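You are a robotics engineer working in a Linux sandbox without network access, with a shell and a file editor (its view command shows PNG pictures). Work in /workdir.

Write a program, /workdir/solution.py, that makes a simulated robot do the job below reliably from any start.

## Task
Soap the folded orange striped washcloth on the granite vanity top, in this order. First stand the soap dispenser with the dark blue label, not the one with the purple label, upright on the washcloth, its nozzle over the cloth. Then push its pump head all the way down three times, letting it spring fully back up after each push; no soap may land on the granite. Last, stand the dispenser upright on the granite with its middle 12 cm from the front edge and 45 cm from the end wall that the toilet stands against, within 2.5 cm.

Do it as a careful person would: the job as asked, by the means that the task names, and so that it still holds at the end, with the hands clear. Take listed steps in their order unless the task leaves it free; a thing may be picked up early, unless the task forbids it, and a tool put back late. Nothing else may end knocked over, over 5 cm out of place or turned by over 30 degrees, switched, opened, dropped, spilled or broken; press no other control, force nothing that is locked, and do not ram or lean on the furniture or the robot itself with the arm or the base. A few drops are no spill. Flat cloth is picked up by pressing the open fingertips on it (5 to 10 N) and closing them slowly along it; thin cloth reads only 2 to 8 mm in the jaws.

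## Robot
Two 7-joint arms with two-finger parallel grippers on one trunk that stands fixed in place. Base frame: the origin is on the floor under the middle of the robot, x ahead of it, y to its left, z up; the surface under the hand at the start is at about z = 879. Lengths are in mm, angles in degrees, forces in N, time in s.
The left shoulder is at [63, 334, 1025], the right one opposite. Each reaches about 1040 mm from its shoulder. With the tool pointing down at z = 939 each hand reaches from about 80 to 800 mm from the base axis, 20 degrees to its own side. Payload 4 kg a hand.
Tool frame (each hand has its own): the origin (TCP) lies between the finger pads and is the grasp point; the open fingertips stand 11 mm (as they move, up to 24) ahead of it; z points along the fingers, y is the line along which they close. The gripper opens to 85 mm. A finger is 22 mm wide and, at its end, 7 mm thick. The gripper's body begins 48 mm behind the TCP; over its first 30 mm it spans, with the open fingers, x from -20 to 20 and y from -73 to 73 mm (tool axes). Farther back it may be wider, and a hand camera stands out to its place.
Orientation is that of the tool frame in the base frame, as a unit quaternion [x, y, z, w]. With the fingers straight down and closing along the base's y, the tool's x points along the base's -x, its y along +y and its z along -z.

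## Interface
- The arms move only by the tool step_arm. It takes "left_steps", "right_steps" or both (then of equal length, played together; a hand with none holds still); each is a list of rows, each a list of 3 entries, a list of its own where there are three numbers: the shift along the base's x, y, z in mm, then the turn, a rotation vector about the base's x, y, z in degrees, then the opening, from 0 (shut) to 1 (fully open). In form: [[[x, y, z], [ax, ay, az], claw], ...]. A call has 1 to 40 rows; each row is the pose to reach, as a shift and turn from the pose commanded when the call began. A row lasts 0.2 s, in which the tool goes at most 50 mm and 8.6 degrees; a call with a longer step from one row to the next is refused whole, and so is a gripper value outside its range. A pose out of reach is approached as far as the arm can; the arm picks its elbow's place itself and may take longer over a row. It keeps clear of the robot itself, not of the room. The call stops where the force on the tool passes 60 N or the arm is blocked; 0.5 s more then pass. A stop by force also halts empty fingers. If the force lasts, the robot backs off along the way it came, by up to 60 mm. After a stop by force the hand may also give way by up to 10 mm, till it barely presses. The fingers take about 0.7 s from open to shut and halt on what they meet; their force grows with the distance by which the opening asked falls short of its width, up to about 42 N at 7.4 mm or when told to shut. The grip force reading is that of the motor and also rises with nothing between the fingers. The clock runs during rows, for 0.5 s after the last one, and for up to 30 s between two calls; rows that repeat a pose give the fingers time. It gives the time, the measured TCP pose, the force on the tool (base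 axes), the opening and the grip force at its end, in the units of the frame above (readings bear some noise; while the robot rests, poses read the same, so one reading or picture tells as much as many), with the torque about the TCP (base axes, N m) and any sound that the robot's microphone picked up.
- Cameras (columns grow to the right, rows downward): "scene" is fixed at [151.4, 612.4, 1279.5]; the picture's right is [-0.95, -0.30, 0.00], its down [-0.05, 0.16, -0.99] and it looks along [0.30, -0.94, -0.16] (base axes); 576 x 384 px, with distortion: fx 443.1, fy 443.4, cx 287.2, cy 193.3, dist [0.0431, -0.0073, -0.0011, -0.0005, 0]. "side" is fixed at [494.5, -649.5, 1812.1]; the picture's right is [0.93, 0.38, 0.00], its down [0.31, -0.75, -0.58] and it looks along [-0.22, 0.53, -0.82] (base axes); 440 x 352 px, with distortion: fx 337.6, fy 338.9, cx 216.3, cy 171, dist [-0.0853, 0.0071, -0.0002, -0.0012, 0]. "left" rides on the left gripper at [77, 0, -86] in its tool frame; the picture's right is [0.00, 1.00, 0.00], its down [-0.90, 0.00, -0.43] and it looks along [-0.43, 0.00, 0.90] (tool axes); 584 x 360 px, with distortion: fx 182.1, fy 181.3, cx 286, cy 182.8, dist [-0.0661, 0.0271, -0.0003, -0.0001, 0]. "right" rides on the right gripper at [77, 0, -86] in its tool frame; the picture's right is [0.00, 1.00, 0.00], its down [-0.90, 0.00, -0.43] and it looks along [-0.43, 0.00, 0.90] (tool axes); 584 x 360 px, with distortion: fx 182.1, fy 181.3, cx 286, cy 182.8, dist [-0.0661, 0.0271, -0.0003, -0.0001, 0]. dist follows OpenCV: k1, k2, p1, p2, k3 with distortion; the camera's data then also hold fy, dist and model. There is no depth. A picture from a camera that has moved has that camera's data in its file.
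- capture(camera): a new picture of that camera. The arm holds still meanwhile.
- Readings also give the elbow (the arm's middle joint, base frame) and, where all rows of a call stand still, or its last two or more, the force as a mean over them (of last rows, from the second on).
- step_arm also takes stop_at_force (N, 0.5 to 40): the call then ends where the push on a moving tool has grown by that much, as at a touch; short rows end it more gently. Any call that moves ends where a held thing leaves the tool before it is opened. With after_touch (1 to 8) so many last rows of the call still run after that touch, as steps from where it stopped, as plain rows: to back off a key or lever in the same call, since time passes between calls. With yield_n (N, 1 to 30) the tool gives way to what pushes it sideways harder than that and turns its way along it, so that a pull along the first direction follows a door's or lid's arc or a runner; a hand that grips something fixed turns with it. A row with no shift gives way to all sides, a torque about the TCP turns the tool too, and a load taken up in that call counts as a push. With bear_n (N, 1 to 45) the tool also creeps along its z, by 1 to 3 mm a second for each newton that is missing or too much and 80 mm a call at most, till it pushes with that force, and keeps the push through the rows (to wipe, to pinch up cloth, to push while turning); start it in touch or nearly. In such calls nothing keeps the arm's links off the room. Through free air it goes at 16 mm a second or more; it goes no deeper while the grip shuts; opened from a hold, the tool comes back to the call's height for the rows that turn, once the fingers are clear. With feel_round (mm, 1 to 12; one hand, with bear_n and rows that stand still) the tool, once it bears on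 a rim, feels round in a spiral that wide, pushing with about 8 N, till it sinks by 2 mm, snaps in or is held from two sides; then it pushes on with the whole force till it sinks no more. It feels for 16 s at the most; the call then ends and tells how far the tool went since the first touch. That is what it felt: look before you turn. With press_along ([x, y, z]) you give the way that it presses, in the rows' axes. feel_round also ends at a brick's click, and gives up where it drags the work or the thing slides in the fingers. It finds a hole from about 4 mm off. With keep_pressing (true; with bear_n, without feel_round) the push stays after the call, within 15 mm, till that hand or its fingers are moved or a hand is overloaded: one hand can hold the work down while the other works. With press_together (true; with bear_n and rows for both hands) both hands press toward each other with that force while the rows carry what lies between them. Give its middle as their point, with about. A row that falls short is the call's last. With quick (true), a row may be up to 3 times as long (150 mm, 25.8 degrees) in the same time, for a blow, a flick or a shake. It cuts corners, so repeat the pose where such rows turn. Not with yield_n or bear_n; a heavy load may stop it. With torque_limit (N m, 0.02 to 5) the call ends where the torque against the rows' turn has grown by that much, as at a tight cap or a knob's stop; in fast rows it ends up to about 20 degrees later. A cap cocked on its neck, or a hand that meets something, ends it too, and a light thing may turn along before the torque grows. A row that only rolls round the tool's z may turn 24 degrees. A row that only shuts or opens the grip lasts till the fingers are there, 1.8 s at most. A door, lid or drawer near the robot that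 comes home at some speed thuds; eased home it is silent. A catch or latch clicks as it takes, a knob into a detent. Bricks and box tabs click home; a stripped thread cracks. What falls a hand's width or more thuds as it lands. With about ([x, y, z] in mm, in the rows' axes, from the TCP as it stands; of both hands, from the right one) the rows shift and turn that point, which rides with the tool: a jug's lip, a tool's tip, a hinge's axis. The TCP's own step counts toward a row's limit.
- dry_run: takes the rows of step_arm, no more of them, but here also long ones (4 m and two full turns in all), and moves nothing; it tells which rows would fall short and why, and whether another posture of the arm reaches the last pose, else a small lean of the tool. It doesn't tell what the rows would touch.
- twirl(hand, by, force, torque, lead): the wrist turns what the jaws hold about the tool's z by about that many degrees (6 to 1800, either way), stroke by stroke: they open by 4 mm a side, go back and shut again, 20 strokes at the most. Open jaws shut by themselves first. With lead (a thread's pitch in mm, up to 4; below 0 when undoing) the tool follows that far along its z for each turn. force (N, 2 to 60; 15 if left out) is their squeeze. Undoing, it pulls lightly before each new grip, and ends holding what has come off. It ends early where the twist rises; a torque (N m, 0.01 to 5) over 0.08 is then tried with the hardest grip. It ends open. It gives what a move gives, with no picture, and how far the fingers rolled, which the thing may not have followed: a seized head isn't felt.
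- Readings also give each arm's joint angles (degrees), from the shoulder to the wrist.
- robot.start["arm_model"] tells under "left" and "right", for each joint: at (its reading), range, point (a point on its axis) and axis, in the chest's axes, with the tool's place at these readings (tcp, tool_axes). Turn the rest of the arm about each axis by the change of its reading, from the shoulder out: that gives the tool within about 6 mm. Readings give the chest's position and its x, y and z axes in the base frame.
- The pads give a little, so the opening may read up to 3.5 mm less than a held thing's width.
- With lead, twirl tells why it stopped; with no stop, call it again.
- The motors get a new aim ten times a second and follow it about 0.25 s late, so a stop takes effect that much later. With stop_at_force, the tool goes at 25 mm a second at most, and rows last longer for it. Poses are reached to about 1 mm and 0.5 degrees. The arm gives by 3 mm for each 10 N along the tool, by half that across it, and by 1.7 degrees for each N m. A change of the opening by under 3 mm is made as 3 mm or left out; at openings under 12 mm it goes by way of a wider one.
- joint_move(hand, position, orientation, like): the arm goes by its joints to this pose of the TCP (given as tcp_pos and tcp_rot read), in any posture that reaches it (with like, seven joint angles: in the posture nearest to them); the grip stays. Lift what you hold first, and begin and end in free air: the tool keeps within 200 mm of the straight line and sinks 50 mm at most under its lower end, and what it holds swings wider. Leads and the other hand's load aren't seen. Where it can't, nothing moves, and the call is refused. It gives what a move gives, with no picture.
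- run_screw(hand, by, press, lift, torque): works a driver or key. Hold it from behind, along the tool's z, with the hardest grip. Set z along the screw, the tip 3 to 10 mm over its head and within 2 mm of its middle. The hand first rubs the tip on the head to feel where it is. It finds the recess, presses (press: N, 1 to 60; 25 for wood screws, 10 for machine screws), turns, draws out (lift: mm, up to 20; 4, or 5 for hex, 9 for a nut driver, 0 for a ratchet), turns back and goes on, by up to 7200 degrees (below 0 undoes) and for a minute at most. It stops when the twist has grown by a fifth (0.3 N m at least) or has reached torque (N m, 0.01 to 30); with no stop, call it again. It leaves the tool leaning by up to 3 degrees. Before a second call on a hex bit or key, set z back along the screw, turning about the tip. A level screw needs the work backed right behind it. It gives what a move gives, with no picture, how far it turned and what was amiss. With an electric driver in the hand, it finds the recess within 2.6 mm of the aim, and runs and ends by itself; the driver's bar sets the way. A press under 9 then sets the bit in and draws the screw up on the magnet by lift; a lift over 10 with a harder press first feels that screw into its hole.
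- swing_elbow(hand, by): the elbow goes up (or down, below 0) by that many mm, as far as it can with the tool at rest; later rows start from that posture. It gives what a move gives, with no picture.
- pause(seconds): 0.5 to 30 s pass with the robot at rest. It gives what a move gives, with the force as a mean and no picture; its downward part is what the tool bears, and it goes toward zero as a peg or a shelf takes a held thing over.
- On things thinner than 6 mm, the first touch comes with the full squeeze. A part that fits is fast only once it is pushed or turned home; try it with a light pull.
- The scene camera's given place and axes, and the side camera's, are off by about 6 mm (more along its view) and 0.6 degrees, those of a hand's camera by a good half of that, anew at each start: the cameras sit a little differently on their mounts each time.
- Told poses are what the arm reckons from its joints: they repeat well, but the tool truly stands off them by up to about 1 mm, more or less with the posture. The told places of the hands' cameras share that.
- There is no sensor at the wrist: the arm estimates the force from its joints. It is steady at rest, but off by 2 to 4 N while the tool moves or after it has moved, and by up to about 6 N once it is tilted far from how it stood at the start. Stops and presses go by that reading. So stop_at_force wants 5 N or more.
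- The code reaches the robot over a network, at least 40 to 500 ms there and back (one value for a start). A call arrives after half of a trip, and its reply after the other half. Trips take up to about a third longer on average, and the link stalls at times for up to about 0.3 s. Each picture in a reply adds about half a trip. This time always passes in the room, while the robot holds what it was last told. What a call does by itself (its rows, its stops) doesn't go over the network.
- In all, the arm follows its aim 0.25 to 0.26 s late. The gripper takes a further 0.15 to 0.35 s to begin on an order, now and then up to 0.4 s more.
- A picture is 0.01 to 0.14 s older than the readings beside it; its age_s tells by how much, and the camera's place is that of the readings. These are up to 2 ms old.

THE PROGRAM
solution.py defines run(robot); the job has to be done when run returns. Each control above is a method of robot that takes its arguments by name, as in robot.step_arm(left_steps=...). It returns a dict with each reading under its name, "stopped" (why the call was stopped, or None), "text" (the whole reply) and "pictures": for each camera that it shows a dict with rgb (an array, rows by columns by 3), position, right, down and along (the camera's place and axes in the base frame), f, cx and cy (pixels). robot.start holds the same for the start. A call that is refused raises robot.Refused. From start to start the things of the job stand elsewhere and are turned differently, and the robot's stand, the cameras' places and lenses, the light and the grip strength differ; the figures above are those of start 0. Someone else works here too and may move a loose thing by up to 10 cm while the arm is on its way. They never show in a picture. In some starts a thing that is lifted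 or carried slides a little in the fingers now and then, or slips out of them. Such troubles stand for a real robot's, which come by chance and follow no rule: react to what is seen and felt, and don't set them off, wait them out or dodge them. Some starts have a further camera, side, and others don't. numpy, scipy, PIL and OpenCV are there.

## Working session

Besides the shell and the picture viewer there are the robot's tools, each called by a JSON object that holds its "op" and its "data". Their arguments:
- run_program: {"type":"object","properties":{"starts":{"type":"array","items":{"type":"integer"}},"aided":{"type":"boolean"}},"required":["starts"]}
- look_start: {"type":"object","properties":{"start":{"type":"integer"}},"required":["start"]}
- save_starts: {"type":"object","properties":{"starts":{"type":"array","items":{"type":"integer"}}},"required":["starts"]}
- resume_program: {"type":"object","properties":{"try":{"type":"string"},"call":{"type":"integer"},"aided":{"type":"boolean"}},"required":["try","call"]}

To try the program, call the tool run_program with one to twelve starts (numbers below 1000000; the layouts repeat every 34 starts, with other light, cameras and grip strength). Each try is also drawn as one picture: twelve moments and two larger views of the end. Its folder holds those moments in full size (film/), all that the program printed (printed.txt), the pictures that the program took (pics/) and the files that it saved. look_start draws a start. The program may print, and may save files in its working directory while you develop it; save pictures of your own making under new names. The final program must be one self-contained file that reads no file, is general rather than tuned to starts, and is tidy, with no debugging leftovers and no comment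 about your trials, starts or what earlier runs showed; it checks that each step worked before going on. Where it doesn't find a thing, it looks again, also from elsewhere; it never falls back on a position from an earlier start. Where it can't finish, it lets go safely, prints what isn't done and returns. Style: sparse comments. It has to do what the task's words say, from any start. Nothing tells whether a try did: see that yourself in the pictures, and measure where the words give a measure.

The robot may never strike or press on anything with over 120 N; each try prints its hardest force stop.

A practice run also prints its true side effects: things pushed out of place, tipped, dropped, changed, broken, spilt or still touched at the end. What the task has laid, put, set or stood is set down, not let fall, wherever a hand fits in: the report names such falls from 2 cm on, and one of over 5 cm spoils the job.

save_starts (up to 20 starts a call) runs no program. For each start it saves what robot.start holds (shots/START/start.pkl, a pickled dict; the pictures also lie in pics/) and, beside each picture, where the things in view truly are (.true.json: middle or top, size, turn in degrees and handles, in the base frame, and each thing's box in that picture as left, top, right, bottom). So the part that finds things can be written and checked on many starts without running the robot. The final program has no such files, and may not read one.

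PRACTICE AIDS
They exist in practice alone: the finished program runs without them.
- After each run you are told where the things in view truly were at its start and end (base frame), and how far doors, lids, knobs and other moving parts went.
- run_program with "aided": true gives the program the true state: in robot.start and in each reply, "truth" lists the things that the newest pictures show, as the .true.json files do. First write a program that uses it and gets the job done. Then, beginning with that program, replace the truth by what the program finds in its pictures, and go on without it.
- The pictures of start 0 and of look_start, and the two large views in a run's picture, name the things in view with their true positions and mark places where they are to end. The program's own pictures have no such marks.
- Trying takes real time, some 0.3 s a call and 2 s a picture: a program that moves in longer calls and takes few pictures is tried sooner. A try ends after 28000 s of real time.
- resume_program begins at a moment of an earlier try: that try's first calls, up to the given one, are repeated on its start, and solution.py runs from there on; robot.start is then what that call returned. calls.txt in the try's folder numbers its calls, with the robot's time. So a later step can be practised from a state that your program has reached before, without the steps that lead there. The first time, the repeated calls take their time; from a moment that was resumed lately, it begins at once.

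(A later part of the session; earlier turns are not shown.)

```bash
cd /workdir && cat src/p6_job.py
```

```text
class Job:
    def __init__(self, robot):
        self.arms = Arms(robot)
        self.views = [self.arms.view(hand, robot.start["pictures"][hand]) for hand in HANDS]
        self.top, self.cameras = TOP_GUESS, None
        self.counter = self.cloth = self.goal = self.dispenser = None
        self.hollows = self.dark_things = self.obstacles = None
        self.width, self.slides, self.pushes = 0, [0], 0
        self.to_do = ["stand the dispenser on the cloth", "push the pump three times", "stand it at its place"]

    # Looking

    def snap(self, *hands):
        views = [self.arms.view(hand) for hand in hands or HANDS]
        for view in views if self.cameras else ():
            view.correct(*self.cameras[view.hand])
        return views

    def travel(self, hand, position, axes):
        """Take an empty hand to a pose, over the heads of the things on the top."""
        here, height = self.arms.position(hand), self.top + TRAVEL_HEIGHT
        turn = np.linalg.norm(self.arms.change(hand, position, axes)[1])
        if level_distance(here, position) > 20 or turn > 12:
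            if here[2] < height - 5:
                self.arms.move(hand, here + UP * (height - here[2]))
            if position[2] < height - 5:
                self.arms.move(hand, position + UP * (height - position[2]), axes)
        self.arms.move(hand, position, axes)

    def go_to_first(self, hand, poses):
        for pose in poses[:8]:
            if self.arms.reaches(hand, [pose]):
                self.travel(hand, *pose)
                return

    def watch(self, hand, *targets, skip=0):
        self.go_to_first(hand, rank_vantages(self.arms, self.counter, hand, targets)[skip:])

    def hover(self, hand, spot, azimuth):
        """Look down along this azimuth from the spot, or from as little short of it as the arm needs."""
        poses = [(spot - back * heading(azimuth), tool_axes(azimuth, tilt))
                 for back in (0, 60, 120, 180) for tilt in (30, 40, 50, 60)]
        self.go_to_first(hand, [pose for pose in poses if self.arms.strain(hand, *pose) < 0.9])

    def map_top(self):
        """Calibrate the cameras on all the views so far and fit the front edge; tells if that worked."""
        for view in self.views:
            view.position, view.axes = view.told
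        calibration = calibrate(self.views, self.top)
        if calibration is None:
            return False
        errors, self.top = calibration
        for view in self.views:
            view.position, view.axes = view.mounted(errors[view.hand])
        self.cameras = {hand: (errors[hand], *exposure) for hand, exposure in exposures(self.views, self.top).items()}
        for view in self.views:
            view.correct(*self.cameras[view.hand])
        counter = guess_front(self.views, self.top)
        self.counter = counter and refine_front(self.views, counter)
        return self.counter is not None

    def find_things(self):
        """Turn the hands over and find the top, the cloth and the blue soap, looking round if need be."""
        for hand in HANDS:
            self.arms.turn_over(hand, self.top + LOOK_HEIGHT + 10)
            self.arms.set_opening(hand, GRASP_OPENING)
        homes = {hand: self.arms.position(hand) for hand in HANDS}
        for azimuth, tilt in ((0, 0), (0, 55), (-40, 45), (40, 45)):
            for hand in HANDS if tilt else ():
                self.go_to_first(hand, [(homes[hand] + 80 * heading(0), tool_axes(azimuth, tilt))])
            self.views += self.snap()
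            if self.map_top():
                self.cloth, soap = find_cloth(self.views, self.counter), find_soap(self.views, self.counter)
                if self.cloth is not None and len(soap):
                    return soap[0]
        raise Trouble("the granite top, the cloth or the blue dispenser was not found")

    def look_for_wall(self):
        """Work along the front edge to the right till the end wall has been seen from near enough."""
        start = place = self.counter.measure(self.cloth)[1]
        for inward in (60, 130, 60, 130):
            spot = self.counter.point(inward, place, LOOK_HEIGHT)
            azimuth = bearing(spot - self.arms.shoulder["right"])
            self.hover("right", spot, azimuth + np.clip(wrap(self.counter.angle - 60 - azimuth), -30, 30))
            self.views += self.snap("right")
            wall = find_end_wall(self.views, self.counter, start)
            if wall is not None and place - wall < GOAL_FROM_WALL + 50:
                return
            place = place - 150 if wall is None else wall + GOAL_FROM_WALL

    def survey(self):
        soap = self.find_things()
        self.look_for_wall()
        for hand in HANDS:
            self.watch(hand, soap)
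        self.views += self.snap()
        wall = find_end_wall(self.views, self.counter, self.counter.measure(self.cloth)[1]) if self.map_top() else None
        if wall is None:
            raise Trouble("the front edge or the end wall was not found")
        self.goal = self.counter.point(GOAL_FROM_EDGE, wall + GOAL_FROM_WALL)
        views = self.views
        self.locate(soap)
        self.hollows = find_hollows(views, self.counter, self.cloth)
        self.dark_things = find_dark_things(views, self.counter, self.dispenser)
        neighbour = find_neighbour(views, self.counter, self.dispenser)
        self.obstacles = np.concatenate([self.counter.mirror(), self.dark_things, neighbour])

    def track_cloth(self, views):
        """Fit the cloth in the views that were taken since it last moved, and keep those."""
        cloth = find_cloth(views, self.counter, last_seen=self.cloth)
        if cloth is not None:
            self.views = self.views[:14] + views if cloth is self.cloth else views
            finer = find_cloth(self.views, self.counter)
            self.cloth = finer if finer is not None and level_distance(finer, cloth) < CLOTH_SIDE / 2 else cloth

    def locate(self, near):
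        """Find the dispenser and the cloth in fresh pictures; tells whether a hand had to move for it."""
        views, hand = [], self.arms.nearer(near)
        above = near * [1, 1, 0] + UP * (self.top + TRAVEL_HEIGHT)
        for attempt, turn in enumerate((None, -35, 35, 0)):
            if attempt:
                self.watch(other(hand), near, skip=3 * (attempt - 1))
                azimuth = bearing(near - self.arms.shoulder[hand]) + turn
                self.hover(hand, above - 100 * heading(azimuth), azimuth)
            views += self.snap()
            self.track_cloth(views[-2:])
            dispenser = find_dispenser(views, self.counter, self.cloth, self.dispenser)
            if dispenser is not None:
                self.dispenser = dispenser
                return attempt > 0
        raise Trouble("the blue dispenser was not seen standing")

    def still_there(self):
        """A look from right above, where the hand's shadow may dim the head."""
        views = self.snap()
        (_, here), (_, around) = (fit_head(views, self.counter, self.dispenser.head, reach, 0) for reach in (6, 100))
        note("still", here, around)
        return here > max(0.15, 0.4 * around)

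    # Moving the dispenser

    def choose_grasp(self, goal, skip):
        foot, up = self.dispenser.at(0), UP * CARRY_HEIGHT
        ways = rank_grasps(self.arms, self.dispenser, goal, self.obstacles)
        for hand, first, tilt, last in (ways[skip:] + ways)[:12]:
            self.watch(other(hand), foot, goal)
            if self.arms.reaches(hand, [grasp_pose(foot + 2 * up, first, tilt, STANDOFF), grasp_pose(foot, first, tilt),
                                        grasp_pose(foot + up, first, tilt), grasp_pose(goal + up, last, tilt),
                                        grasp_pose(goal, last, tilt), grasp_pose(goal, last, tilt, STANDOFF)]):
                return hand, first, tilt, last
        raise Trouble("no hand reaches both the dispenser and its place")

    def pick(self, hand, azimuth, tilt):
        """Shut the fingers on the collar, after a last look from close by; tells whether they hold it."""
        arms, planned = self.arms, self.dispenser
        self.travel(hand, *grasp_pose(planned.at(0), azimuth, tilt, STANDOFF))
        arms.set_opening(hand, GRASP_OPENING)
        looked_round = self.locate(planned.at(0))
        seen = self.dispenser
        if looked_round or level_distance(seen.head, planned.head) > 15 or abs(wrap(seen.nozzle - planned.nozzle)) > 12:
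            return False
        arms.move(hand, *grasp_pose(seen.at(0), azimuth, tilt), pace=20)
        arms.set_opening(hand, 0)
        self.width, self.slides = arms.opening(hand), [0, 0]
        if abs(self.width - 2 * HEAD_RADIUS) < 5:
            return True
        self.let_go(hand)
        self.locate(seen.at(0))
        return False

    @property
    def slid(self):
        return max(self.slides[-1], np.median(self.slides[-3:]))

    def grips_firmly(self, hand):
        return self.arms.holds(hand) and self.arms.opening(hand) > self.width - 1.3 and self.slid <= FAR_SLIDE

    def has_footing(self, foot):
        """Whether the dispenser would stand here: where it stood, well on the cloth, or with granite all round."""
        from_cloth = level_distance(foot, self.cloth)
        if level_distance(foot, self.dispenser.head) < 15 or from_cloth < CLOTH_SIDE / 2 - BODY_LONG - 10:
            return True
        from_hollows = level_distance(self.hollows, foot).min(initial=np.inf)
        return from_cloth > 0.7 * CLOTH_SIDE + BODY_LONG and from_hollows > BODY_LONG + 25

    def check_hold(self, hand):
        """See how far the dispenser has slid down; a failing hold is borne only where it cannot be set down."""
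        foot = held_foot(self.arms, hand)
        self.slides.append(find_slide(self.snap(hand)[0], foot + UP * HEAD_HEIGHT, self.arms.azimuth(hand)))
        if not self.arms.holds(hand) or not self.grips_firmly(hand) and self.has_footing(foot):
            raise Trouble("the dispenser slipped in the fingers")

    def carry(self, hand, foot, azimuth, tilt):
        """Take the held dispenser to low over this place, in short stages that make up for any slide."""
        here, turn = held_foot(self.arms, hand), wrap(azimuth - self.arms.azimuth(hand))
        for left in np.linspace(1, 0, 2 + int(level_distance(here, foot) / CARRY_STAGE))[1:]:
            place = (foot + left * (here - foot)) * [1, 1, 0] + UP * (self.top + CARRY_HEIGHT)
            for _ in range(3):
                before = self.slid
                self.arms.move(hand, *grasp_pose(place + UP * before, azimuth - left * turn, tilt), pace=20)
                self.check_hold(hand)
                if self.slid < before + 6:
                    break

    def set_down(self, hand):
        """Lower the held dispenser till it bears on what is under it."""
        arms = self.arms
        surface = self.cloth[2] if level_distance(held_foot(arms, hand), self.cloth) < 0.6 * CLOTH_SIDE else self.top
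        # One that has slid far hangs by its head, where a brisk touch would work the pump.
        row = 1.5 if self.slid > FAR_SLIDE else 3
        for _ in range(5):
            before = held_foot(arms, hand)[2]
            depths = np.arange(row, max(before - surface, 0) + 16, row)[:40]
            stopped, height = arms.play(hand, -depths[:, None] * UP, stop_at_force=7), held_foot(arms, hand)[2]
            if not arms.holds(hand) or stopped and (height < surface + self.slid + 5 or height > before - 3):
                return
            if height < surface - 10:
                break
        raise Trouble("the dispenser did not come to stand")

    def let_go(self, hand):
        self.arms.set_opening(hand, GRASP_OPENING)
        self.arms.move(hand, self.arms.position(hand) - STANDOFF * self.arms.axes(hand)[:, 2], pace=25)

    def transfer(self, onto_cloth, attempt):
        """One go at standing the dispenser on the cloth or at its last place; it ends with a new look."""
        hand, first, tilt, last = self.choose_grasp(self.cloth if onto_cloth else self.goal, skip=3 * (attempt // 2))
        if not self.pick(hand, first, tilt):
            return
        goal = self.cloth if onto_cloth else self.goal
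        start, clear = way_out(self.dispenser, goal, self.obstacles, self.dark_things)
        corner = detour(self.counter, clear, goal, self.obstacles)
        share = level_distance(clear, corner) / (level_distance(clear, corner) + level_distance(corner, goal) + 1)
        passed = []
        try:
            for stop in ((start, first), (clear, first), (corner, first + share * wrap(last - first))):
                self.carry(hand, *stop, tilt)
                passed.append(stop)
            for _ in range(3):
                self.carry(hand, goal, last, tilt)
                if onto_cloth:
                    self.track_cloth(self.snap())
                if not onto_cloth or level_distance(self.cloth, goal) < 12:
                    break
                goal = self.cloth
            self.set_down(hand)
        except Trouble as trouble:
            print(f"Trying again: {trouble}.")
            with contextlib.suppress(Trouble):
                while passed and self.grips_firmly(hand):
                    self.carry(hand, *passed.pop(), tilt)
            if self.arms.holds(hand):
                self.set_down(hand)
        place, turn = held_foot(self.arms, hand), wrap(self.arms.azimuth(hand) - first)
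        self.dispenser = Dispenser(place + UP * HEAD_HEIGHT, self.dispenser.nozzle + turn)
        self.let_go(hand)
        self.locate(place)

    def stands_on_cloth(self):
        tip = self.dispenser.head + NOZZLE_REACH * heading(self.dispenser.nozzle)
        return (level_distance(self.dispenser.head, self.cloth) < 25
                and level_distance(tip, self.cloth) < CLOTH_SIDE / 2 - 15)

    def stands_at_goal(self):
        return level_distance(self.dispenser.head, self.goal) < 10

    def stand(self, onto_cloth):
        stands = self.stands_on_cloth if onto_cloth else self.stands_at_goal
        for attempt in range(8):
            if stands():
                return
            self.transfer(onto_cloth, attempt)
        if not stands():
            raise Trouble("the dispenser could not be stood in its place")

    # Pumping

    def choose_push(self, worker):
        """The most upright way (hand, azimuth, tilt) to push the head, with the hand at work if it can."""
        head = self.dispenser.head
        for tilt, hand in itertools.product(range(0, 61, 5), (worker, other(worker))):
            azimuth = bearing(head - self.arms.shoulder[hand])
            poses = [push_pose(head + UP * up, azimuth, tilt + 20 * (hand != worker)) for up in (45, -40)]
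            if max(self.arms.strain(hand, *pose) for pose in poses) < 0.85 and self.arms.reaches(hand, poses):
                return hand, azimuth, tilt + 20 * (hand != worker)
        raise Trouble("no hand reaches the pump head")

    def stroke(self, hand, azimuth, tilt):
        """Push the head in steps till it is felt on its end stop, and rise clear; tells whether it was met."""
        arms = self.arms
        arms.move(hand, *push_pose(self.dispenser.head + 8 * UP, azimuth, tilt), pace=15)
        start, idle = arms.position(hand)[2], arms.push(hand)
        depths, forces, travel, bottomed, lagging = [0], [0], 0, False, False
        while not (bottomed or lagging) and depths[-1] < (40 if forces[-1] > 3 else 24):
            if arms.play(hand, -UP * PUSH_STEP * np.array([[0.5], [1], [1], [1]])):
                break
            depths.append(start - arms.position(hand)[2])
            forces.append(max(forces[-1], arms.push(hand) - idle))
            travel = depths[-1] - np.interp(2.5, forces, depths)
            bottomed = forces[-1] > PUSH_FORCE or travel > PUMP_STROKE and depths[-1] - depths[-2] < 1
            lagging = not bottomed and PUSH_STEP * (len(depths) - 1) - depths[-1] > 22
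        if lagging:
            # A far-stretched arm gives so much that it only presses harder in one unbroken push.
            rest = float(np.clip(PUSH_FORCE - forces[-1], 5, 40))
            bottomed = bool(arms.play(hand, -UP * np.arange(3, 73, 3)[:, None], stop_at_force=rest))
        rise = PUSH_STEP * len(depths)
        arms.play(hand, UP * np.linspace(0.1, 1, 10)[:, None] * rise)
        if lagging:
            travel += start + rise - arms.position(hand)[2] - depths[-1]
        note("stroke", travel, bottomed, lagging, np.round(depths, 1).tolist(), np.round(forces).tolist())
        arms.move(hand, *push_pose(self.dispenser.head + 45 * UP, azimuth, tilt))
        if travel > 0 and not (bottomed and travel > PUMP_STROKE):
            raise Trouble("the pump head was not felt to go from its top to its end stop")
        arms.pause(1.5)
        return bottomed

    def pump(self):
        for _ in range(5):
            self.stand(onto_cloth=True)
            worker = self.arms.nearer(self.dispenser.head)
            hand, azimuth, tilt = self.choose_push(worker)
            if hand != worker:
                self.watch(worker, self.cloth)
            self.travel(hand, *push_pose(self.dispenser.head + 45 * UP, azimuth, tilt))
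            self.arms.set_opening(hand, 0)
            while self.still_there() and self.stroke(hand, azimuth, tilt):
                self.pushes += 1
                if self.pushes == PUSHES:
                    return
            self.watch(hand, self.cloth)
            self.locate(self.cloth)
        raise Trouble("the pump head was not met where it was seen")

    def withdraw(self):
        """Set down what a hand still holds, and raise both hands clear."""
        for hand in HANDS:
            try:
                if self.arms.holds(hand):
                    self.set_down(hand)
                    self.let_go(hand)
                here = self.arms.position(hand)
                if here[2] < self.top + TRAVEL_HEIGHT:
                    self.arms.move(hand, here + UP * (self.top + TRAVEL_HEIGHT + 20 - here[2]))
            except (Trouble, self.arms.robot.Refused) as trouble:
                print(f"The {hand} hand stays where it is: {trouble}.")

    def do(self):
        self.survey()
        for step in (lambda: self.stand(onto_cloth=True), self.pump, lambda: self.stand(onto_cloth=False)):
            step()
            del self.to_do[0]


def run(robot):
    job = Job(robot)
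    try:
        job.do()
    except (Trouble, robot.Refused) as trouble:
        print(f"Stopped: {trouble}. Not done: {'; '.join(job.to_do)}.")
    else:
        print("Done: the cloth is soaped and the dispenser stands at its place.")
    job.withdraw()
```

```bash
cd /workdir && cat src/p0_head.py src/p3_things.py
```

```text
"""Soap the washcloth: stand the blue dispenser on it, pump three times, stand it at its place.

Lengths are in mm, angles in degrees, forces in N. A heading is an angle about the base's z.
"""
import contextlib
import itertools
from dataclasses import dataclass

import cv2
import numpy as np
from scipy import ndimage, optimize, spatial
from scipy.spatial.transform import Rotation

UP = np.array([0.0, 0.0, 1.0])
HANDS = ("left", "right")

# What the task asks.
PUSHES = 3
GOAL_FROM_EDGE, GOAL_FROM_WALL = 120, 450

# Sizes of the things; the dispenser's heights count from its foot.
TOP_GUESS, TOP_DEPTH, EDGE_ROUNDING, SPLASH_THICKNESS = 879.0, 500, 4, 22
CLOTH_SIDE, CLOTH_HEIGHT = 185, 18
SOAP_HEIGHT, LABEL_HEIGHT, COLLAR_HEIGHT, HEAD_HEIGHT, OTHER_HEAD_HEIGHT = 22, 85, 155, 198, 170
BODY_LONG, BODY_SHORT, HEAD_RADIUS, NOZZLE_REACH, PUMP_STROKE = 40, 25, 14, 48, 13

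# How the hands work; heights count from the top.
LOOK_HEIGHT, TRAVEL_HEIGHT, CARRY_HEIGHT, CARRY_STAGE = 360, 280, 44, 40
GRASP_OPENING, STANDOFF, FAR_SLIDE, PUSH_STEP, PUSH_FORCE = 50, 90, 15, 7, 44


class Trouble(Exception):
    """A step could not be done or did not check out."""


def heading(angle):
    a = np.radians(angle)
    return np.stack([np.cos(a), np.sin(a), np.zeros_like(a)], -1)


def bearing(vector):
    return np.degrees(np.arctan2(vector[1], vector[0]))


def level_distance(first, second):
    return np.linalg.norm((first - second)[..., :2], axis=-1)


def wrap(angle):
    return (angle + 180) % 360 - 180


def tool_axes(azimuth, tilt):
    """Fingers leaning by tilt towards azimuth, closing level, the camera on the upper side."""
    along = heading(azimuth) * np.sin(np.radians(tilt)) - UP * np.cos(np.radians(tilt))
    closing = heading(azimuth - 90)
    return np.column_stack([np.cross(closing, along), closing, along])


def gripper_boxes(opening):
    """The gripper as boxes (low corner, high corner) in its tool frame."""
    gap = opening / 2
    ahead = 13 * (1 - (opening / 85) ** 2)
    boxes = [((-38, -45, -310), (38, 45, -90)), ((-20, -45, -90), (20, 45, -48))]
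    finger = [((-11, gap, ahead - 27), (11, gap + 9, ahead + 11)),
              ((-18, gap, -60), (18, gap + 31, ahead - 25)),
              ((-18, 30, -95), (18, 63 + gap / 4, -50))]
    for low, high in finger:
        boxes += [(low, high), ((low[0], -high[1], low[2]), (high[0], -low[1], high[2]))]
    return np.array(boxes, float)


def grid(origin, across, along, first, second):
    return origin + np.asarray(first)[:, None, None] * across + np.asarray(second)[None, :, None] * along


def pooled(views, points, rating, validity):
    """The mean of a colour rating at these points over the views that show them, and their number."""
    total, count = 0, 0
    for view in views:
        value, shown = view.sample(points, getattr(view, rating), getattr(view, validity))
        total, count = total + value * shown * view.trust, count + shown * view.trust
    return total / np.maximum(count, 1e-3), count


def find_cloth(views, counter, last_seen=None):
    """The middle of the cloth's upper face: that of the square which best fits what looks orange."""
    step = 4
    plane = counter.plane(CLOTH_HEIGHT, step)
    orange, count = pooled(views, plane, "orange", "lit")
    evidence = ndimage.grey_closing((np.minimum(orange, 0.6) / 0.3 - 1) * np.minimum(count / 0.7, 1), 5)
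    solid = ndimage.binary_opening(evidence > 0.3, iterations=2).astype(np.uint8)
    for outline in cv2.findContours(solid, cv2.RETR_EXTERNAL, cv2.CHAIN_APPROX_SIMPLE)[0]:
        if max(cv2.minAreaRect(outline)[1]) * step < 1.4 * CLOTH_SIDE:
            cv2.fillConvexPoly(evidence, cv2.convexHull(outline), 1)
    cells = np.moveaxis(np.mgrid[-160:161:step, -160:161:step], 0, -1)
    score, cover = 0, 0
    for angle in range(0, 90, 5):
        outside = abs(cells @ heading(np.array([angle, angle + 90]))[:, :2].T).max(2) - CLOTH_SIDE / 2
        square = (outside < 0) / (outside < 0).sum()
        edged = np.tanh(-outside / 6) * (outside < 25) * square.max()
        score = np.maximum(score, cv2.filter2D(evidence, -1, edged, borderType=cv2.BORDER_CONSTANT))
        cover = np.maximum(cover, cv2.filter2D(solid, cv2.CV_32F, square, borderType=cv2.BORDER_CONSTANT))
    if last_seen is None:
        # The walls at the top's ends may look orange too, but have no granite round them.
        score *= blur(shows_granite(views, counter.plane(0, step), step).astype(np.float32), 100 / step) > 0.35
    else:
        moved = level_distance(plane, last_seen)
        score *= moved < CLOTH_SIDE
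    note("cloth", score.max())
    if score.max() < 0.65:
        return None
    # Things in front can only hide orange, so it takes orange in a new place to show that the cloth has moved.
    if last_seen is not None and cover.flat[score.argmax()] < cover[moved < 20].max(initial=0) + 0.05:
        return last_seen
    best = plane.reshape(-1, 3)[score.argmax()]
    return plane[(score > score.max() - 0.05) & (level_distance(plane, best) < CLOTH_SIDE / 2)].mean(0)


def find_soap(views, counter):
    """Places on the top where dark blue soap may stand, likeliest first; the other soap is teal."""
    plane = counter.plane(CLOTH_HEIGHT / 2 + SOAP_HEIGHT, 4)
    blue, count = pooled(views, plane, "blue", "open")
    score = blur(blue * count / (count + 0.3), 4)
    peaks = (score == ndimage.maximum_filter(score, 21)) & (score > max(0.12, score.max() / 2))
    note("soap", *np.sort(score[peaks]))
    return plane[peaks][np.argsort(-score[peaks])[:3]] - UP * (CLOTH_HEIGHT / 2 + SOAP_HEIGHT)


def contrast(view, inner, outer):
    """Up to 1: how much paler each row of inner points looks than the outer points beside them."""
    (bright,), (dark,) = view.sample(inner, view.pale), view.sample(outer, view.pale)
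    step = np.minimum(np.tanh((bright - dark) / 0.1), np.clip((bright - 0.6) / 0.25, 0, 1))
    return (step * (dark > 0)).mean(1).clip(0)


def fit_head(views, counter, guess, reach, rise):
    """The best fit and its score for a pump head's round white top, within reach and rise of the guess."""
    inner, outer = (heading(np.arange(0, 360, 15.0)) * (HEAD_RADIUS + beyond) for beyond in (-2.5, 2.5))
    centre = guess
    for step in (2, 0.5):
        sideways, upward = np.arange(-reach, reach + step, step), np.arange(-rise, rise + step, step)
        places = centre + np.reshape(np.meshgrid(sideways, sideways, upward), (3, -1)).T
        scores = np.concatenate([
            sum(view.trust ** 2 * contrast(view, part + inner, part + outer) ** 3 for view in views)
            for part in np.array_split(places[:, None], len(places) // 20000 + 1)])
        scores *= (1 - 0.004 * abs(places[:, 2] - guess[2])) * (counter.measure(places)[:, 0] < TOP_DEPTH)
        near = (scores >= scores.max() * 0.95) & (np.linalg.norm(places - places[scores.argmax()], axis=1) < 6)
        centre, reach, rise = places[near].mean(0), 3, min(rise, 3)
    note("head", scores.max(), *centre)
    return centre, scores.max()


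def find_slide(view, head, azimuth):
    """How far under this place the held head shows: a smooth pale disc, though maybe in the hand's shadow."""
    forward, sideways, down = np.reshape(np.mgrid[-8:20, -5:6, 0:47], (3, -1))
    places = head + np.column_stack([forward, sideways, down]) @ [heading(azimuth), heading(azimuth + 90), -UP]
    rim, shade = heading(np.arange(0, 360, 15.0)), np.log(view.grey + 15)
    rings = np.array([view.sample(places[:, None] + rim * radius, shade)[0]
                      for radius in HEAD_RADIUS + 0.4 - 2.4 * np.arange(5)])
    steps = np.tanh(abs(np.diff(rings, axis=0)) / 0.15).mean(2)
    astray = (np.maximum(forward - 0.3 * down, -forward) - 3).clip(0) + (abs(sideways) - 3).clip(0)
    scores = steps[0] - steps[1:].mean(0) + 0.7 * rings[1:].mean((0, 2)) - 0.04 * astray - 0.002 * down
    note("slid", down[scores.argmax()], (steps[0] - steps[1:].mean(0))[scores.argmax()], forward[scores.argmax()])
    return down[scores.argmax()]


def find_nozzle(views, head, expected=None):
    """The nozzle's heading: a pale bar that stands out from the head, on the side of the label."""
    angles = np.arange(0, 360, 2.0)
    out, side = heading(angles)[:, None], heading(angles + 90)[:, None]
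    bar = head - UP + out * np.arange(19, 43, 3)[:, None]
    band = head - UP * (HEAD_HEIGHT - LABEL_HEIGHT) + out * (BODY_SHORT - 2) + side * np.arange(-18, 19, 6)[:, None]
    scores = 0 if expected is None else 0.25 * np.exp(-(wrap(angles - expected) / 20) ** 2)
    for view in views:
        flanks = [contrast(view, bar + sign * side * 1.5, bar + sign * side * 7.5) for sign in (-1, 1)]
        label = view.sample(band, view.blue)[0].mean(1) * (out[:, 0] @ (view.position - head) > 0)
        scores = scores + view.trust ** 2 * np.minimum(*flanks) ** 2 + 0.1 * label
    scores = ndimage.gaussian_filter1d(scores, 1, mode="wrap")
    note("nozzle", angles[scores.argmax()], scores.max(), scores[abs(wrap(angles - angles[scores.argmax()])) > 30].max())
    return angles[scores.argmax()]


@dataclass
class Dispenser:
    """A standing dispenser: the middle of its head's top and its nozzle's heading."""
    head: np.ndarray
    nozzle: float

    def at(self, height):
        return self.head - UP * (HEAD_HEIGHT - height)

    def nozzle_points(self):
        return self.head + np.array([[20, 2], [30, 2], [40, 2], [46, 8]]) @ [heading(self.nozzle), -UP]


def find_dispenser(views, counter, cloth, expected):
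    """The blue dispenser, if it is seen standing: its head has to show above its soap."""
    fits = []
    for foot in find_soap(views, counter):
        off_cloth = level_distance(foot, cloth) / CLOTH_SIDE
        guess = foot + UP * (HEAD_HEIGHT + CLOTH_HEIGHT * (off_cloth < 0.55))
        head, score = fit_head(views, counter, guess, 40, 20 if 0.35 < off_cloth < 0.85 else 6)
        # Glare on the granite can drown the head's rim, so a faint fit will do where the head is expected.
        fits.append((head, score + 0.25 * (expected is not None and level_distance(head, expected.head) < 8)))
    head, score = max(fits, key=lambda fit: fit[1], default=(None, 0))
    return Dispenser(head, find_nozzle(views, head, expected and expected.nozzle)) if score > 0.4 else None


def find_dark_things(views, counter, dispenser):
    """Points of whatever stands on the top and is dark in all views, apart from the dispenser."""
    found, standing = [], True
    for height in range(40, 181, 20):
        # Over the strip along the front edge, it is the floor behind that looks dark.
        plane = counter.plane(height, 8)[8:]
        dark, count = pooled(views, plane, "dark", "open")
        here = ndimage.binary_opening((dark > 0.8) & (count > 1.2), np.ones((2, 2))) & standing
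        standing = ndimage.binary_dilation(here, iterations=2)
        found.append(plane[here & (level_distance(plane, dispenser.head) > BODY_LONG + 15)])
    return np.concatenate(found)


def find_hollows(views, counter, cloth):
    """Points of the wide areas of the top that show no granite, such as the basin."""
    plane = counter.plane(0, 4)
    blank = ~shows_granite(views, plane, 4) & (level_distance(plane, cloth) > 0.75 * CLOTH_SIDE)
    areas = ndimage.label(ndimage.binary_opening(blank, np.ones((7, 7))))[0]
    return plane[(areas > 0) & (np.bincount(areas.ravel())[areas] > 600)]


def find_neighbour(views, counter, dispenser):
    """Points of the other dispenser, if it stands near."""
    beside = dispenser.head * [1, 1, 0] + UP * (counter.origin[2] + OTHER_HEAD_HEIGHT)
    head, score = fit_head(views, counter, beside, 200, 0)
    if score < 0.2 * len(views) or level_distance(head, dispenser.head) < 2 * BODY_SHORT:
        return np.zeros((0, 3))
    neighbour = Dispenser(head, find_nozzle(views, head))
    ring = heading(np.arange(0, 360, 30.0))
    body = Rotation.from_euler("z", neighbour.nozzle, degrees=True).apply(ring * [BODY_SHORT, BODY_LONG, 0])
    return np.concatenate([neighbour.nozzle_points() + 4 * UP, head + ring * HEAD_RADIUS,
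                           head - 40 * UP + ring * HEAD_RADIUS, head - 80 * UP + body, head - 120 * UP + body])
```

```bash
cd /workdir && cat src/p4_arms.py src/p5_plan.py
```

```text
class Arms:
    """The robot's controls and its latest readings."""

    def __init__(self, robot):
        self.robot = robot
        self.now = dict(robot.start)
        self.asked = {hand: min(self.opening(hand), 85) for hand in HANDS}
        chest, axes = np.array(self.now["chest position"]), np.array(self.now["chest axes"])
        model = self.now["arm_model"]
        self.shoulder = {hand: chest + model[hand]["point"][1] @ axes for hand in HANDS}
        joints = np.array([*model["left"]["point"][1::2], model["left"]["tcp"]])
        self.upper_arm, self.forearm, self.hand_length = np.linalg.norm(np.diff(joints, axis=0), axis=1)

    def position(self, hand):
        return np.array(self.now[hand + "_tcp_pos"], float)

    def axes(self, hand):
        return Rotation.from_quat(self.now[hand + "_tcp_rot"]).as_matrix()

    def azimuth(self, hand):
        return bearing(self.axes(hand)[:, 1]) + 90

    def opening(self, hand):
        return self.now[hand + "_opening"]

    def push(self, hand):
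        return self.now[hand + "_force"][2]

    def holds(self, hand):
        return self.asked[hand] == 0 and self.opening(hand) > 6

    def nearer(self, point):
        return min(HANDS, key=lambda hand: level_distance(self.position(hand), point))

    def view(self, hand, picture=None):
        picture = picture or self.robot.capture(camera=hand)["pictures"][hand]
        return View(picture, hand, self.position(hand), self.axes(hand), self.opening(hand))

    def strain(self, hand, position, axes):
        """How awkward a pose is with the elbow up: 0 when easy, over 1 when out of reach."""
        span = position - self.hand_length * axes[:, 2] - self.shoulder[hand]
        length, longest = np.linalg.norm(span), self.upper_arm + self.forearm
        inner = (self.upper_arm ** 2 + length ** 2 - self.forearm ** 2) / (2 * self.upper_arm * length)
        lean = np.arccos(span[2] / length) - np.arccos(min(inner, 1))
        forearm = span - self.upper_arm * (heading(bearing(span)) * np.sin(lean) + UP * np.cos(lean))
        bend = np.degrees(np.arccos(np.clip(forearm @ axes[:, 2] / self.forearm, -1, 1)))
        too_far, too_near = (length - longest + 70) / 55, (330 - length) / 65
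        return max(0, too_far, too_near, (-np.degrees(lean) - 10) / 30, (bend - 95) / 17)

    def rows(self, hand, shifts, turns):
        return {hand + "_steps": [[list(map(float, shift)), list(map(float, turn)), self.asked[hand] / 85]
                                  for shift, turn in zip(shifts, turns)]}

    def change(self, hand, position, axes):
        turn = Rotation.from_matrix(axes @ self.axes(hand).T).as_rotvec(degrees=True)
        return position - self.position(hand), turn

    def reaches(self, hand, poses):
        shifts, turns = zip(*(self.change(hand, *pose) for pose in poses))
        return "would fall short" not in self.robot.dry_run(**self.rows(hand, shifts, turns))["text"]

    def play(self, hand, shifts, turns=None, **options):
        """Run rows, which count from the pose last commanded; tells why they were stopped, if so."""
        turns = np.zeros_like(shifts) if turns is None else turns
        self.now.update(self.robot.step_arm(**self.rows(hand, shifts, turns), **options))
        return self.now["stopped"]

    def move(self, hand, position, axes=None, pace=45):
        """Go straight through free air, easing in and out; pace is the longest row."""
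        shift, turn = self.change(hand, position, self.axes(hand) if axes is None else axes)
        count = int(min(40, 1 + 1.5 * max(np.linalg.norm(shift) / pace, np.linalg.norm(turn) / 8 * 45 / max(pace, 25))))
        share = np.arange(1, count + 1)[:, None] / count
        share = share ** 2 * (3 - 2 * share)
        stopped = self.play(hand, share * shift, share * turn)
        if stopped or np.linalg.norm(self.position(hand) - position) > 8:
            raise Trouble(f"the {hand} hand did not get where it was sent ({stopped or 'out of reach'})")

    def pause(self, seconds):
        self.now.update(self.robot.pause(seconds=seconds))

    def set_opening(self, hand, opening):
        if opening != self.asked[hand]:
            self.asked[hand] = opening
            self.play(hand, np.zeros((1, 3)))

    def turn_over(self, hand, height):
        """Bring the hand before its shoulder with the camera on top, where the wrist has room to turn."""
        for ahead in (390, 340, 440):
            position = self.shoulder[hand] * [1, 0.85, 0] + [ahead, 0, height]
            orientation = Rotation.from_matrix(tool_axes(-8 * np.sign(position[1]), 30)).as_quat()
            try:
                self.now.update(self.robot.joint_move(hand=hand, position=position.tolist(),
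                                                      orientation=orientation.tolist(), like=[0, 0, 0, 70, 0, 80, 0]))
            except self.robot.Refused:
                continue
            if np.linalg.norm(self.position(hand) - position) < 10:
                return
        raise Trouble(f"the {hand} hand could not be turned over")


def other(hand):
    return HANDS[1 - HANDS.index(hand)]


def grasp_pose(foot, azimuth, tilt, back=0):
    """The pose that has the collar between the pads near their tips, or one so far back from it."""
    axes = tool_axes(azimuth, tilt)
    return foot + UP * COLLAR_HEIGHT - (8 + back) * axes[:, 2], axes


def held_foot(arms, hand):
    """Where the foot of a dispenser is that this hand holds by the collar."""
    return arms.position(hand) + 8 * arms.axes(hand)[:, 2] - UP * COLLAR_HEIGHT


def push_pose(point, azimuth, tilt):
    """The pose in which the lowest part of the shut fingertips is at this point."""
    axes = tool_axes(azimuth, tilt)
    return point - axes @ [-11 * min(tilt / 10, 1), 0, 24], axes


def clearance(points, pose, opening=GRASP_OPENING):
    """The least distance from these points to the gripper, as it comes in along its fingers to this pose."""
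    boxes = gripper_boxes(opening)
    boxes[:, 0, 2] -= STANDOFF
    local = ((points - pose[0]) @ pose[1])[:, None]
    return np.linalg.norm(np.maximum(np.maximum(boxes[:, 0] - local, local - boxes[:, 1]), 0), axis=2).min(initial=100)


def rank_grasps(arms, dispenser, goal, obstacles):
    """Ways (hand, azimuth, tilt, azimuth at the goal) to move the dispenser by its collar, best first."""
    foot, ways = dispenser.at(0), []

    def cost(hand, place, azimuth, tilt):
        strain = max(arms.strain(hand, *grasp_pose(place + UP * up, azimuth, tilt, back))
                     for up, back in ((0, 0), (CARRY_HEIGHT, 0), (0, STANDOFF)))
        if strain > 1:
            return np.inf
        near = obstacles[(level_distance(obstacles, place) < 250) & (obstacles[:, 2] > place[2] + 70)]
        crowding = max(0, 30 - clearance(near, grasp_pose(place, azimuth, tilt)))
        return 25 * strain ** 2 + crowding ** 2 / 10 + 0.3 * abs(wrap(azimuth - bearing(place - arms.shoulder[hand])))

    for hand, tilt in itertools.product(HANDS, range(30, 86, 5)):
        firsts, lasts = (bearing(place - arms.shoulder[hand]) + np.arange(-60, 61, 10) for place in (foot, goal))
        last_costs = np.array([cost(hand, goal, last, tilt) for last in lasts])
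        for first in firsts:
            room = min(clearance(dispenser.nozzle_points(), grasp_pose(foot, first, tilt), opening)
                       for opening in (2 * HEAD_RADIUS, GRASP_OPENING))
            costs = last_costs + 0.2 * abs(wrap(lasts - first))
            # Fingers near the level can get caught between collar and nozzle if the dispenser slides.
            lean = 0.7 * abs(tilt - 40) + 3 * max(0, tilt - 55)
            total = cost(hand, foot, first, tilt) + costs.min() + lean + 3 * max(0, 12 - room)
            if room > 6 and np.isfinite(total):
                ways.append((total, hand, first, tilt, lasts[costs.argmin()]))
    return [way[1:] for way in sorted(ways)]


def way_out(dispenser, end, obstacles, dark_things):
    """The first two stops of the dispenser, unturned: it leaves a tight place narrow end first."""
    start, ahead = dispenser.at(0), heading(dispenser.nozzle)
    if level_distance(obstacles, start).min() > 130:
        return start, start
    squeeze = np.column_stack([ahead, heading(dispenser.nozzle + 90) * BODY_SHORT / BODY_LONG])
    tree = spatial.cKDTree(obstacles @ squeeze)
    # Thin parts, such as a tap's lever, may reach out unseen from the nearest dark thing.
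    nearest = min(dark_things, key=lambda point: level_distance(point, start), default=start)
    aside = start - 8 * ahead * np.sign((nearest - start) @ ahead)
    if tree.query(aside @ squeeze)[0] > BODY_SHORT + 14:
        start = aside
    angles = np.arange(0, 360, 5.0)
    exits = start + 80 * heading(angles)
    gaps = tree.query(np.linspace(start, exits, 10) @ squeeze)[0] - BODY_SHORT
    crowding = (np.maximum(0, 18 - gaps) ** 2).mean(0)
    broadside = (heading(angles) @ ahead) ** 2
    return start, exits[(level_distance(exits, end) + 5 * crowding + 600 * broadside).argmin()]


def detour(counter, start, end, obstacles):
    """The corner of a short way over the top that keeps the dispenser's body off the obstacles."""
    tree = spatial.cKDTree(obstacles[:, :2])
    offsets = np.arange(-200, 201, 20)
    corners = grid((start + end) / 2, counter.inward, counter.leftward, offsets, offsets).reshape(-1, 3)
    inward = counter.measure(corners)[:, 0]
    corners = corners[(inward > 2 * BODY_LONG) & (inward < TOP_DEPTH - BODY_LONG)]
    costs = 0.05 * level_distance(corners, (start + end) / 2)
    for tip in (start, end):
        gaps = tree.query(np.linspace(tip, corners, 25)[..., :2])[0] - BODY_LONG
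        costs = costs + level_distance(corners, tip) * (1 + (np.maximum(0, 35 - gaps) ** 2).mean(0) / 100)
    return corners[costs.argmin()]


def rank_vantages(arms, counter, hand, targets):
    """High poses from which this hand's camera sees the targets, out of the other arm's way, best first."""
    middle, poses = np.mean(targets, 0), []
    busy = np.concatenate([np.linspace(arms.shoulder[other(hand)], target, 12) for target in targets])
    for distance, direction in itertools.product(range(250, 701, 50), range(-105, 106, 15)):
        spot = (middle - distance * heading(direction)) * [1, 1, 0] + UP * (counter.origin[2] + LOOK_HEIGHT)
        natural = bearing(spot - arms.shoulder[hand])
        azimuth = natural + np.clip(wrap(direction - natural), -60, 60)
        aside = wrap(direction - azimuth)
        tilt = np.clip(np.degrees(np.arctan2(distance * np.cos(np.radians(aside)), LOOK_HEIGHT)) + 5, 35, 60)
        pose = spot, tool_axes(azimuth, tilt)
        strain = arms.strain(hand, *pose)
        own_side = (spot - middle)[1] * arms.shoulder[hand][1] > 0
        in_front = spot[0] > 150 and abs(spot[1]) < 450 and counter.measure(spot)[0] < 300
        if own_side and in_front and abs(aside) < 50 and strain < 0.7 and level_distance(busy, spot).min() > 270:
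            poses.append((distance + 3 * abs(aside) + 100 * strain, len(poses), pose))
    return [pose for *_, pose in sorted(poses)]
```

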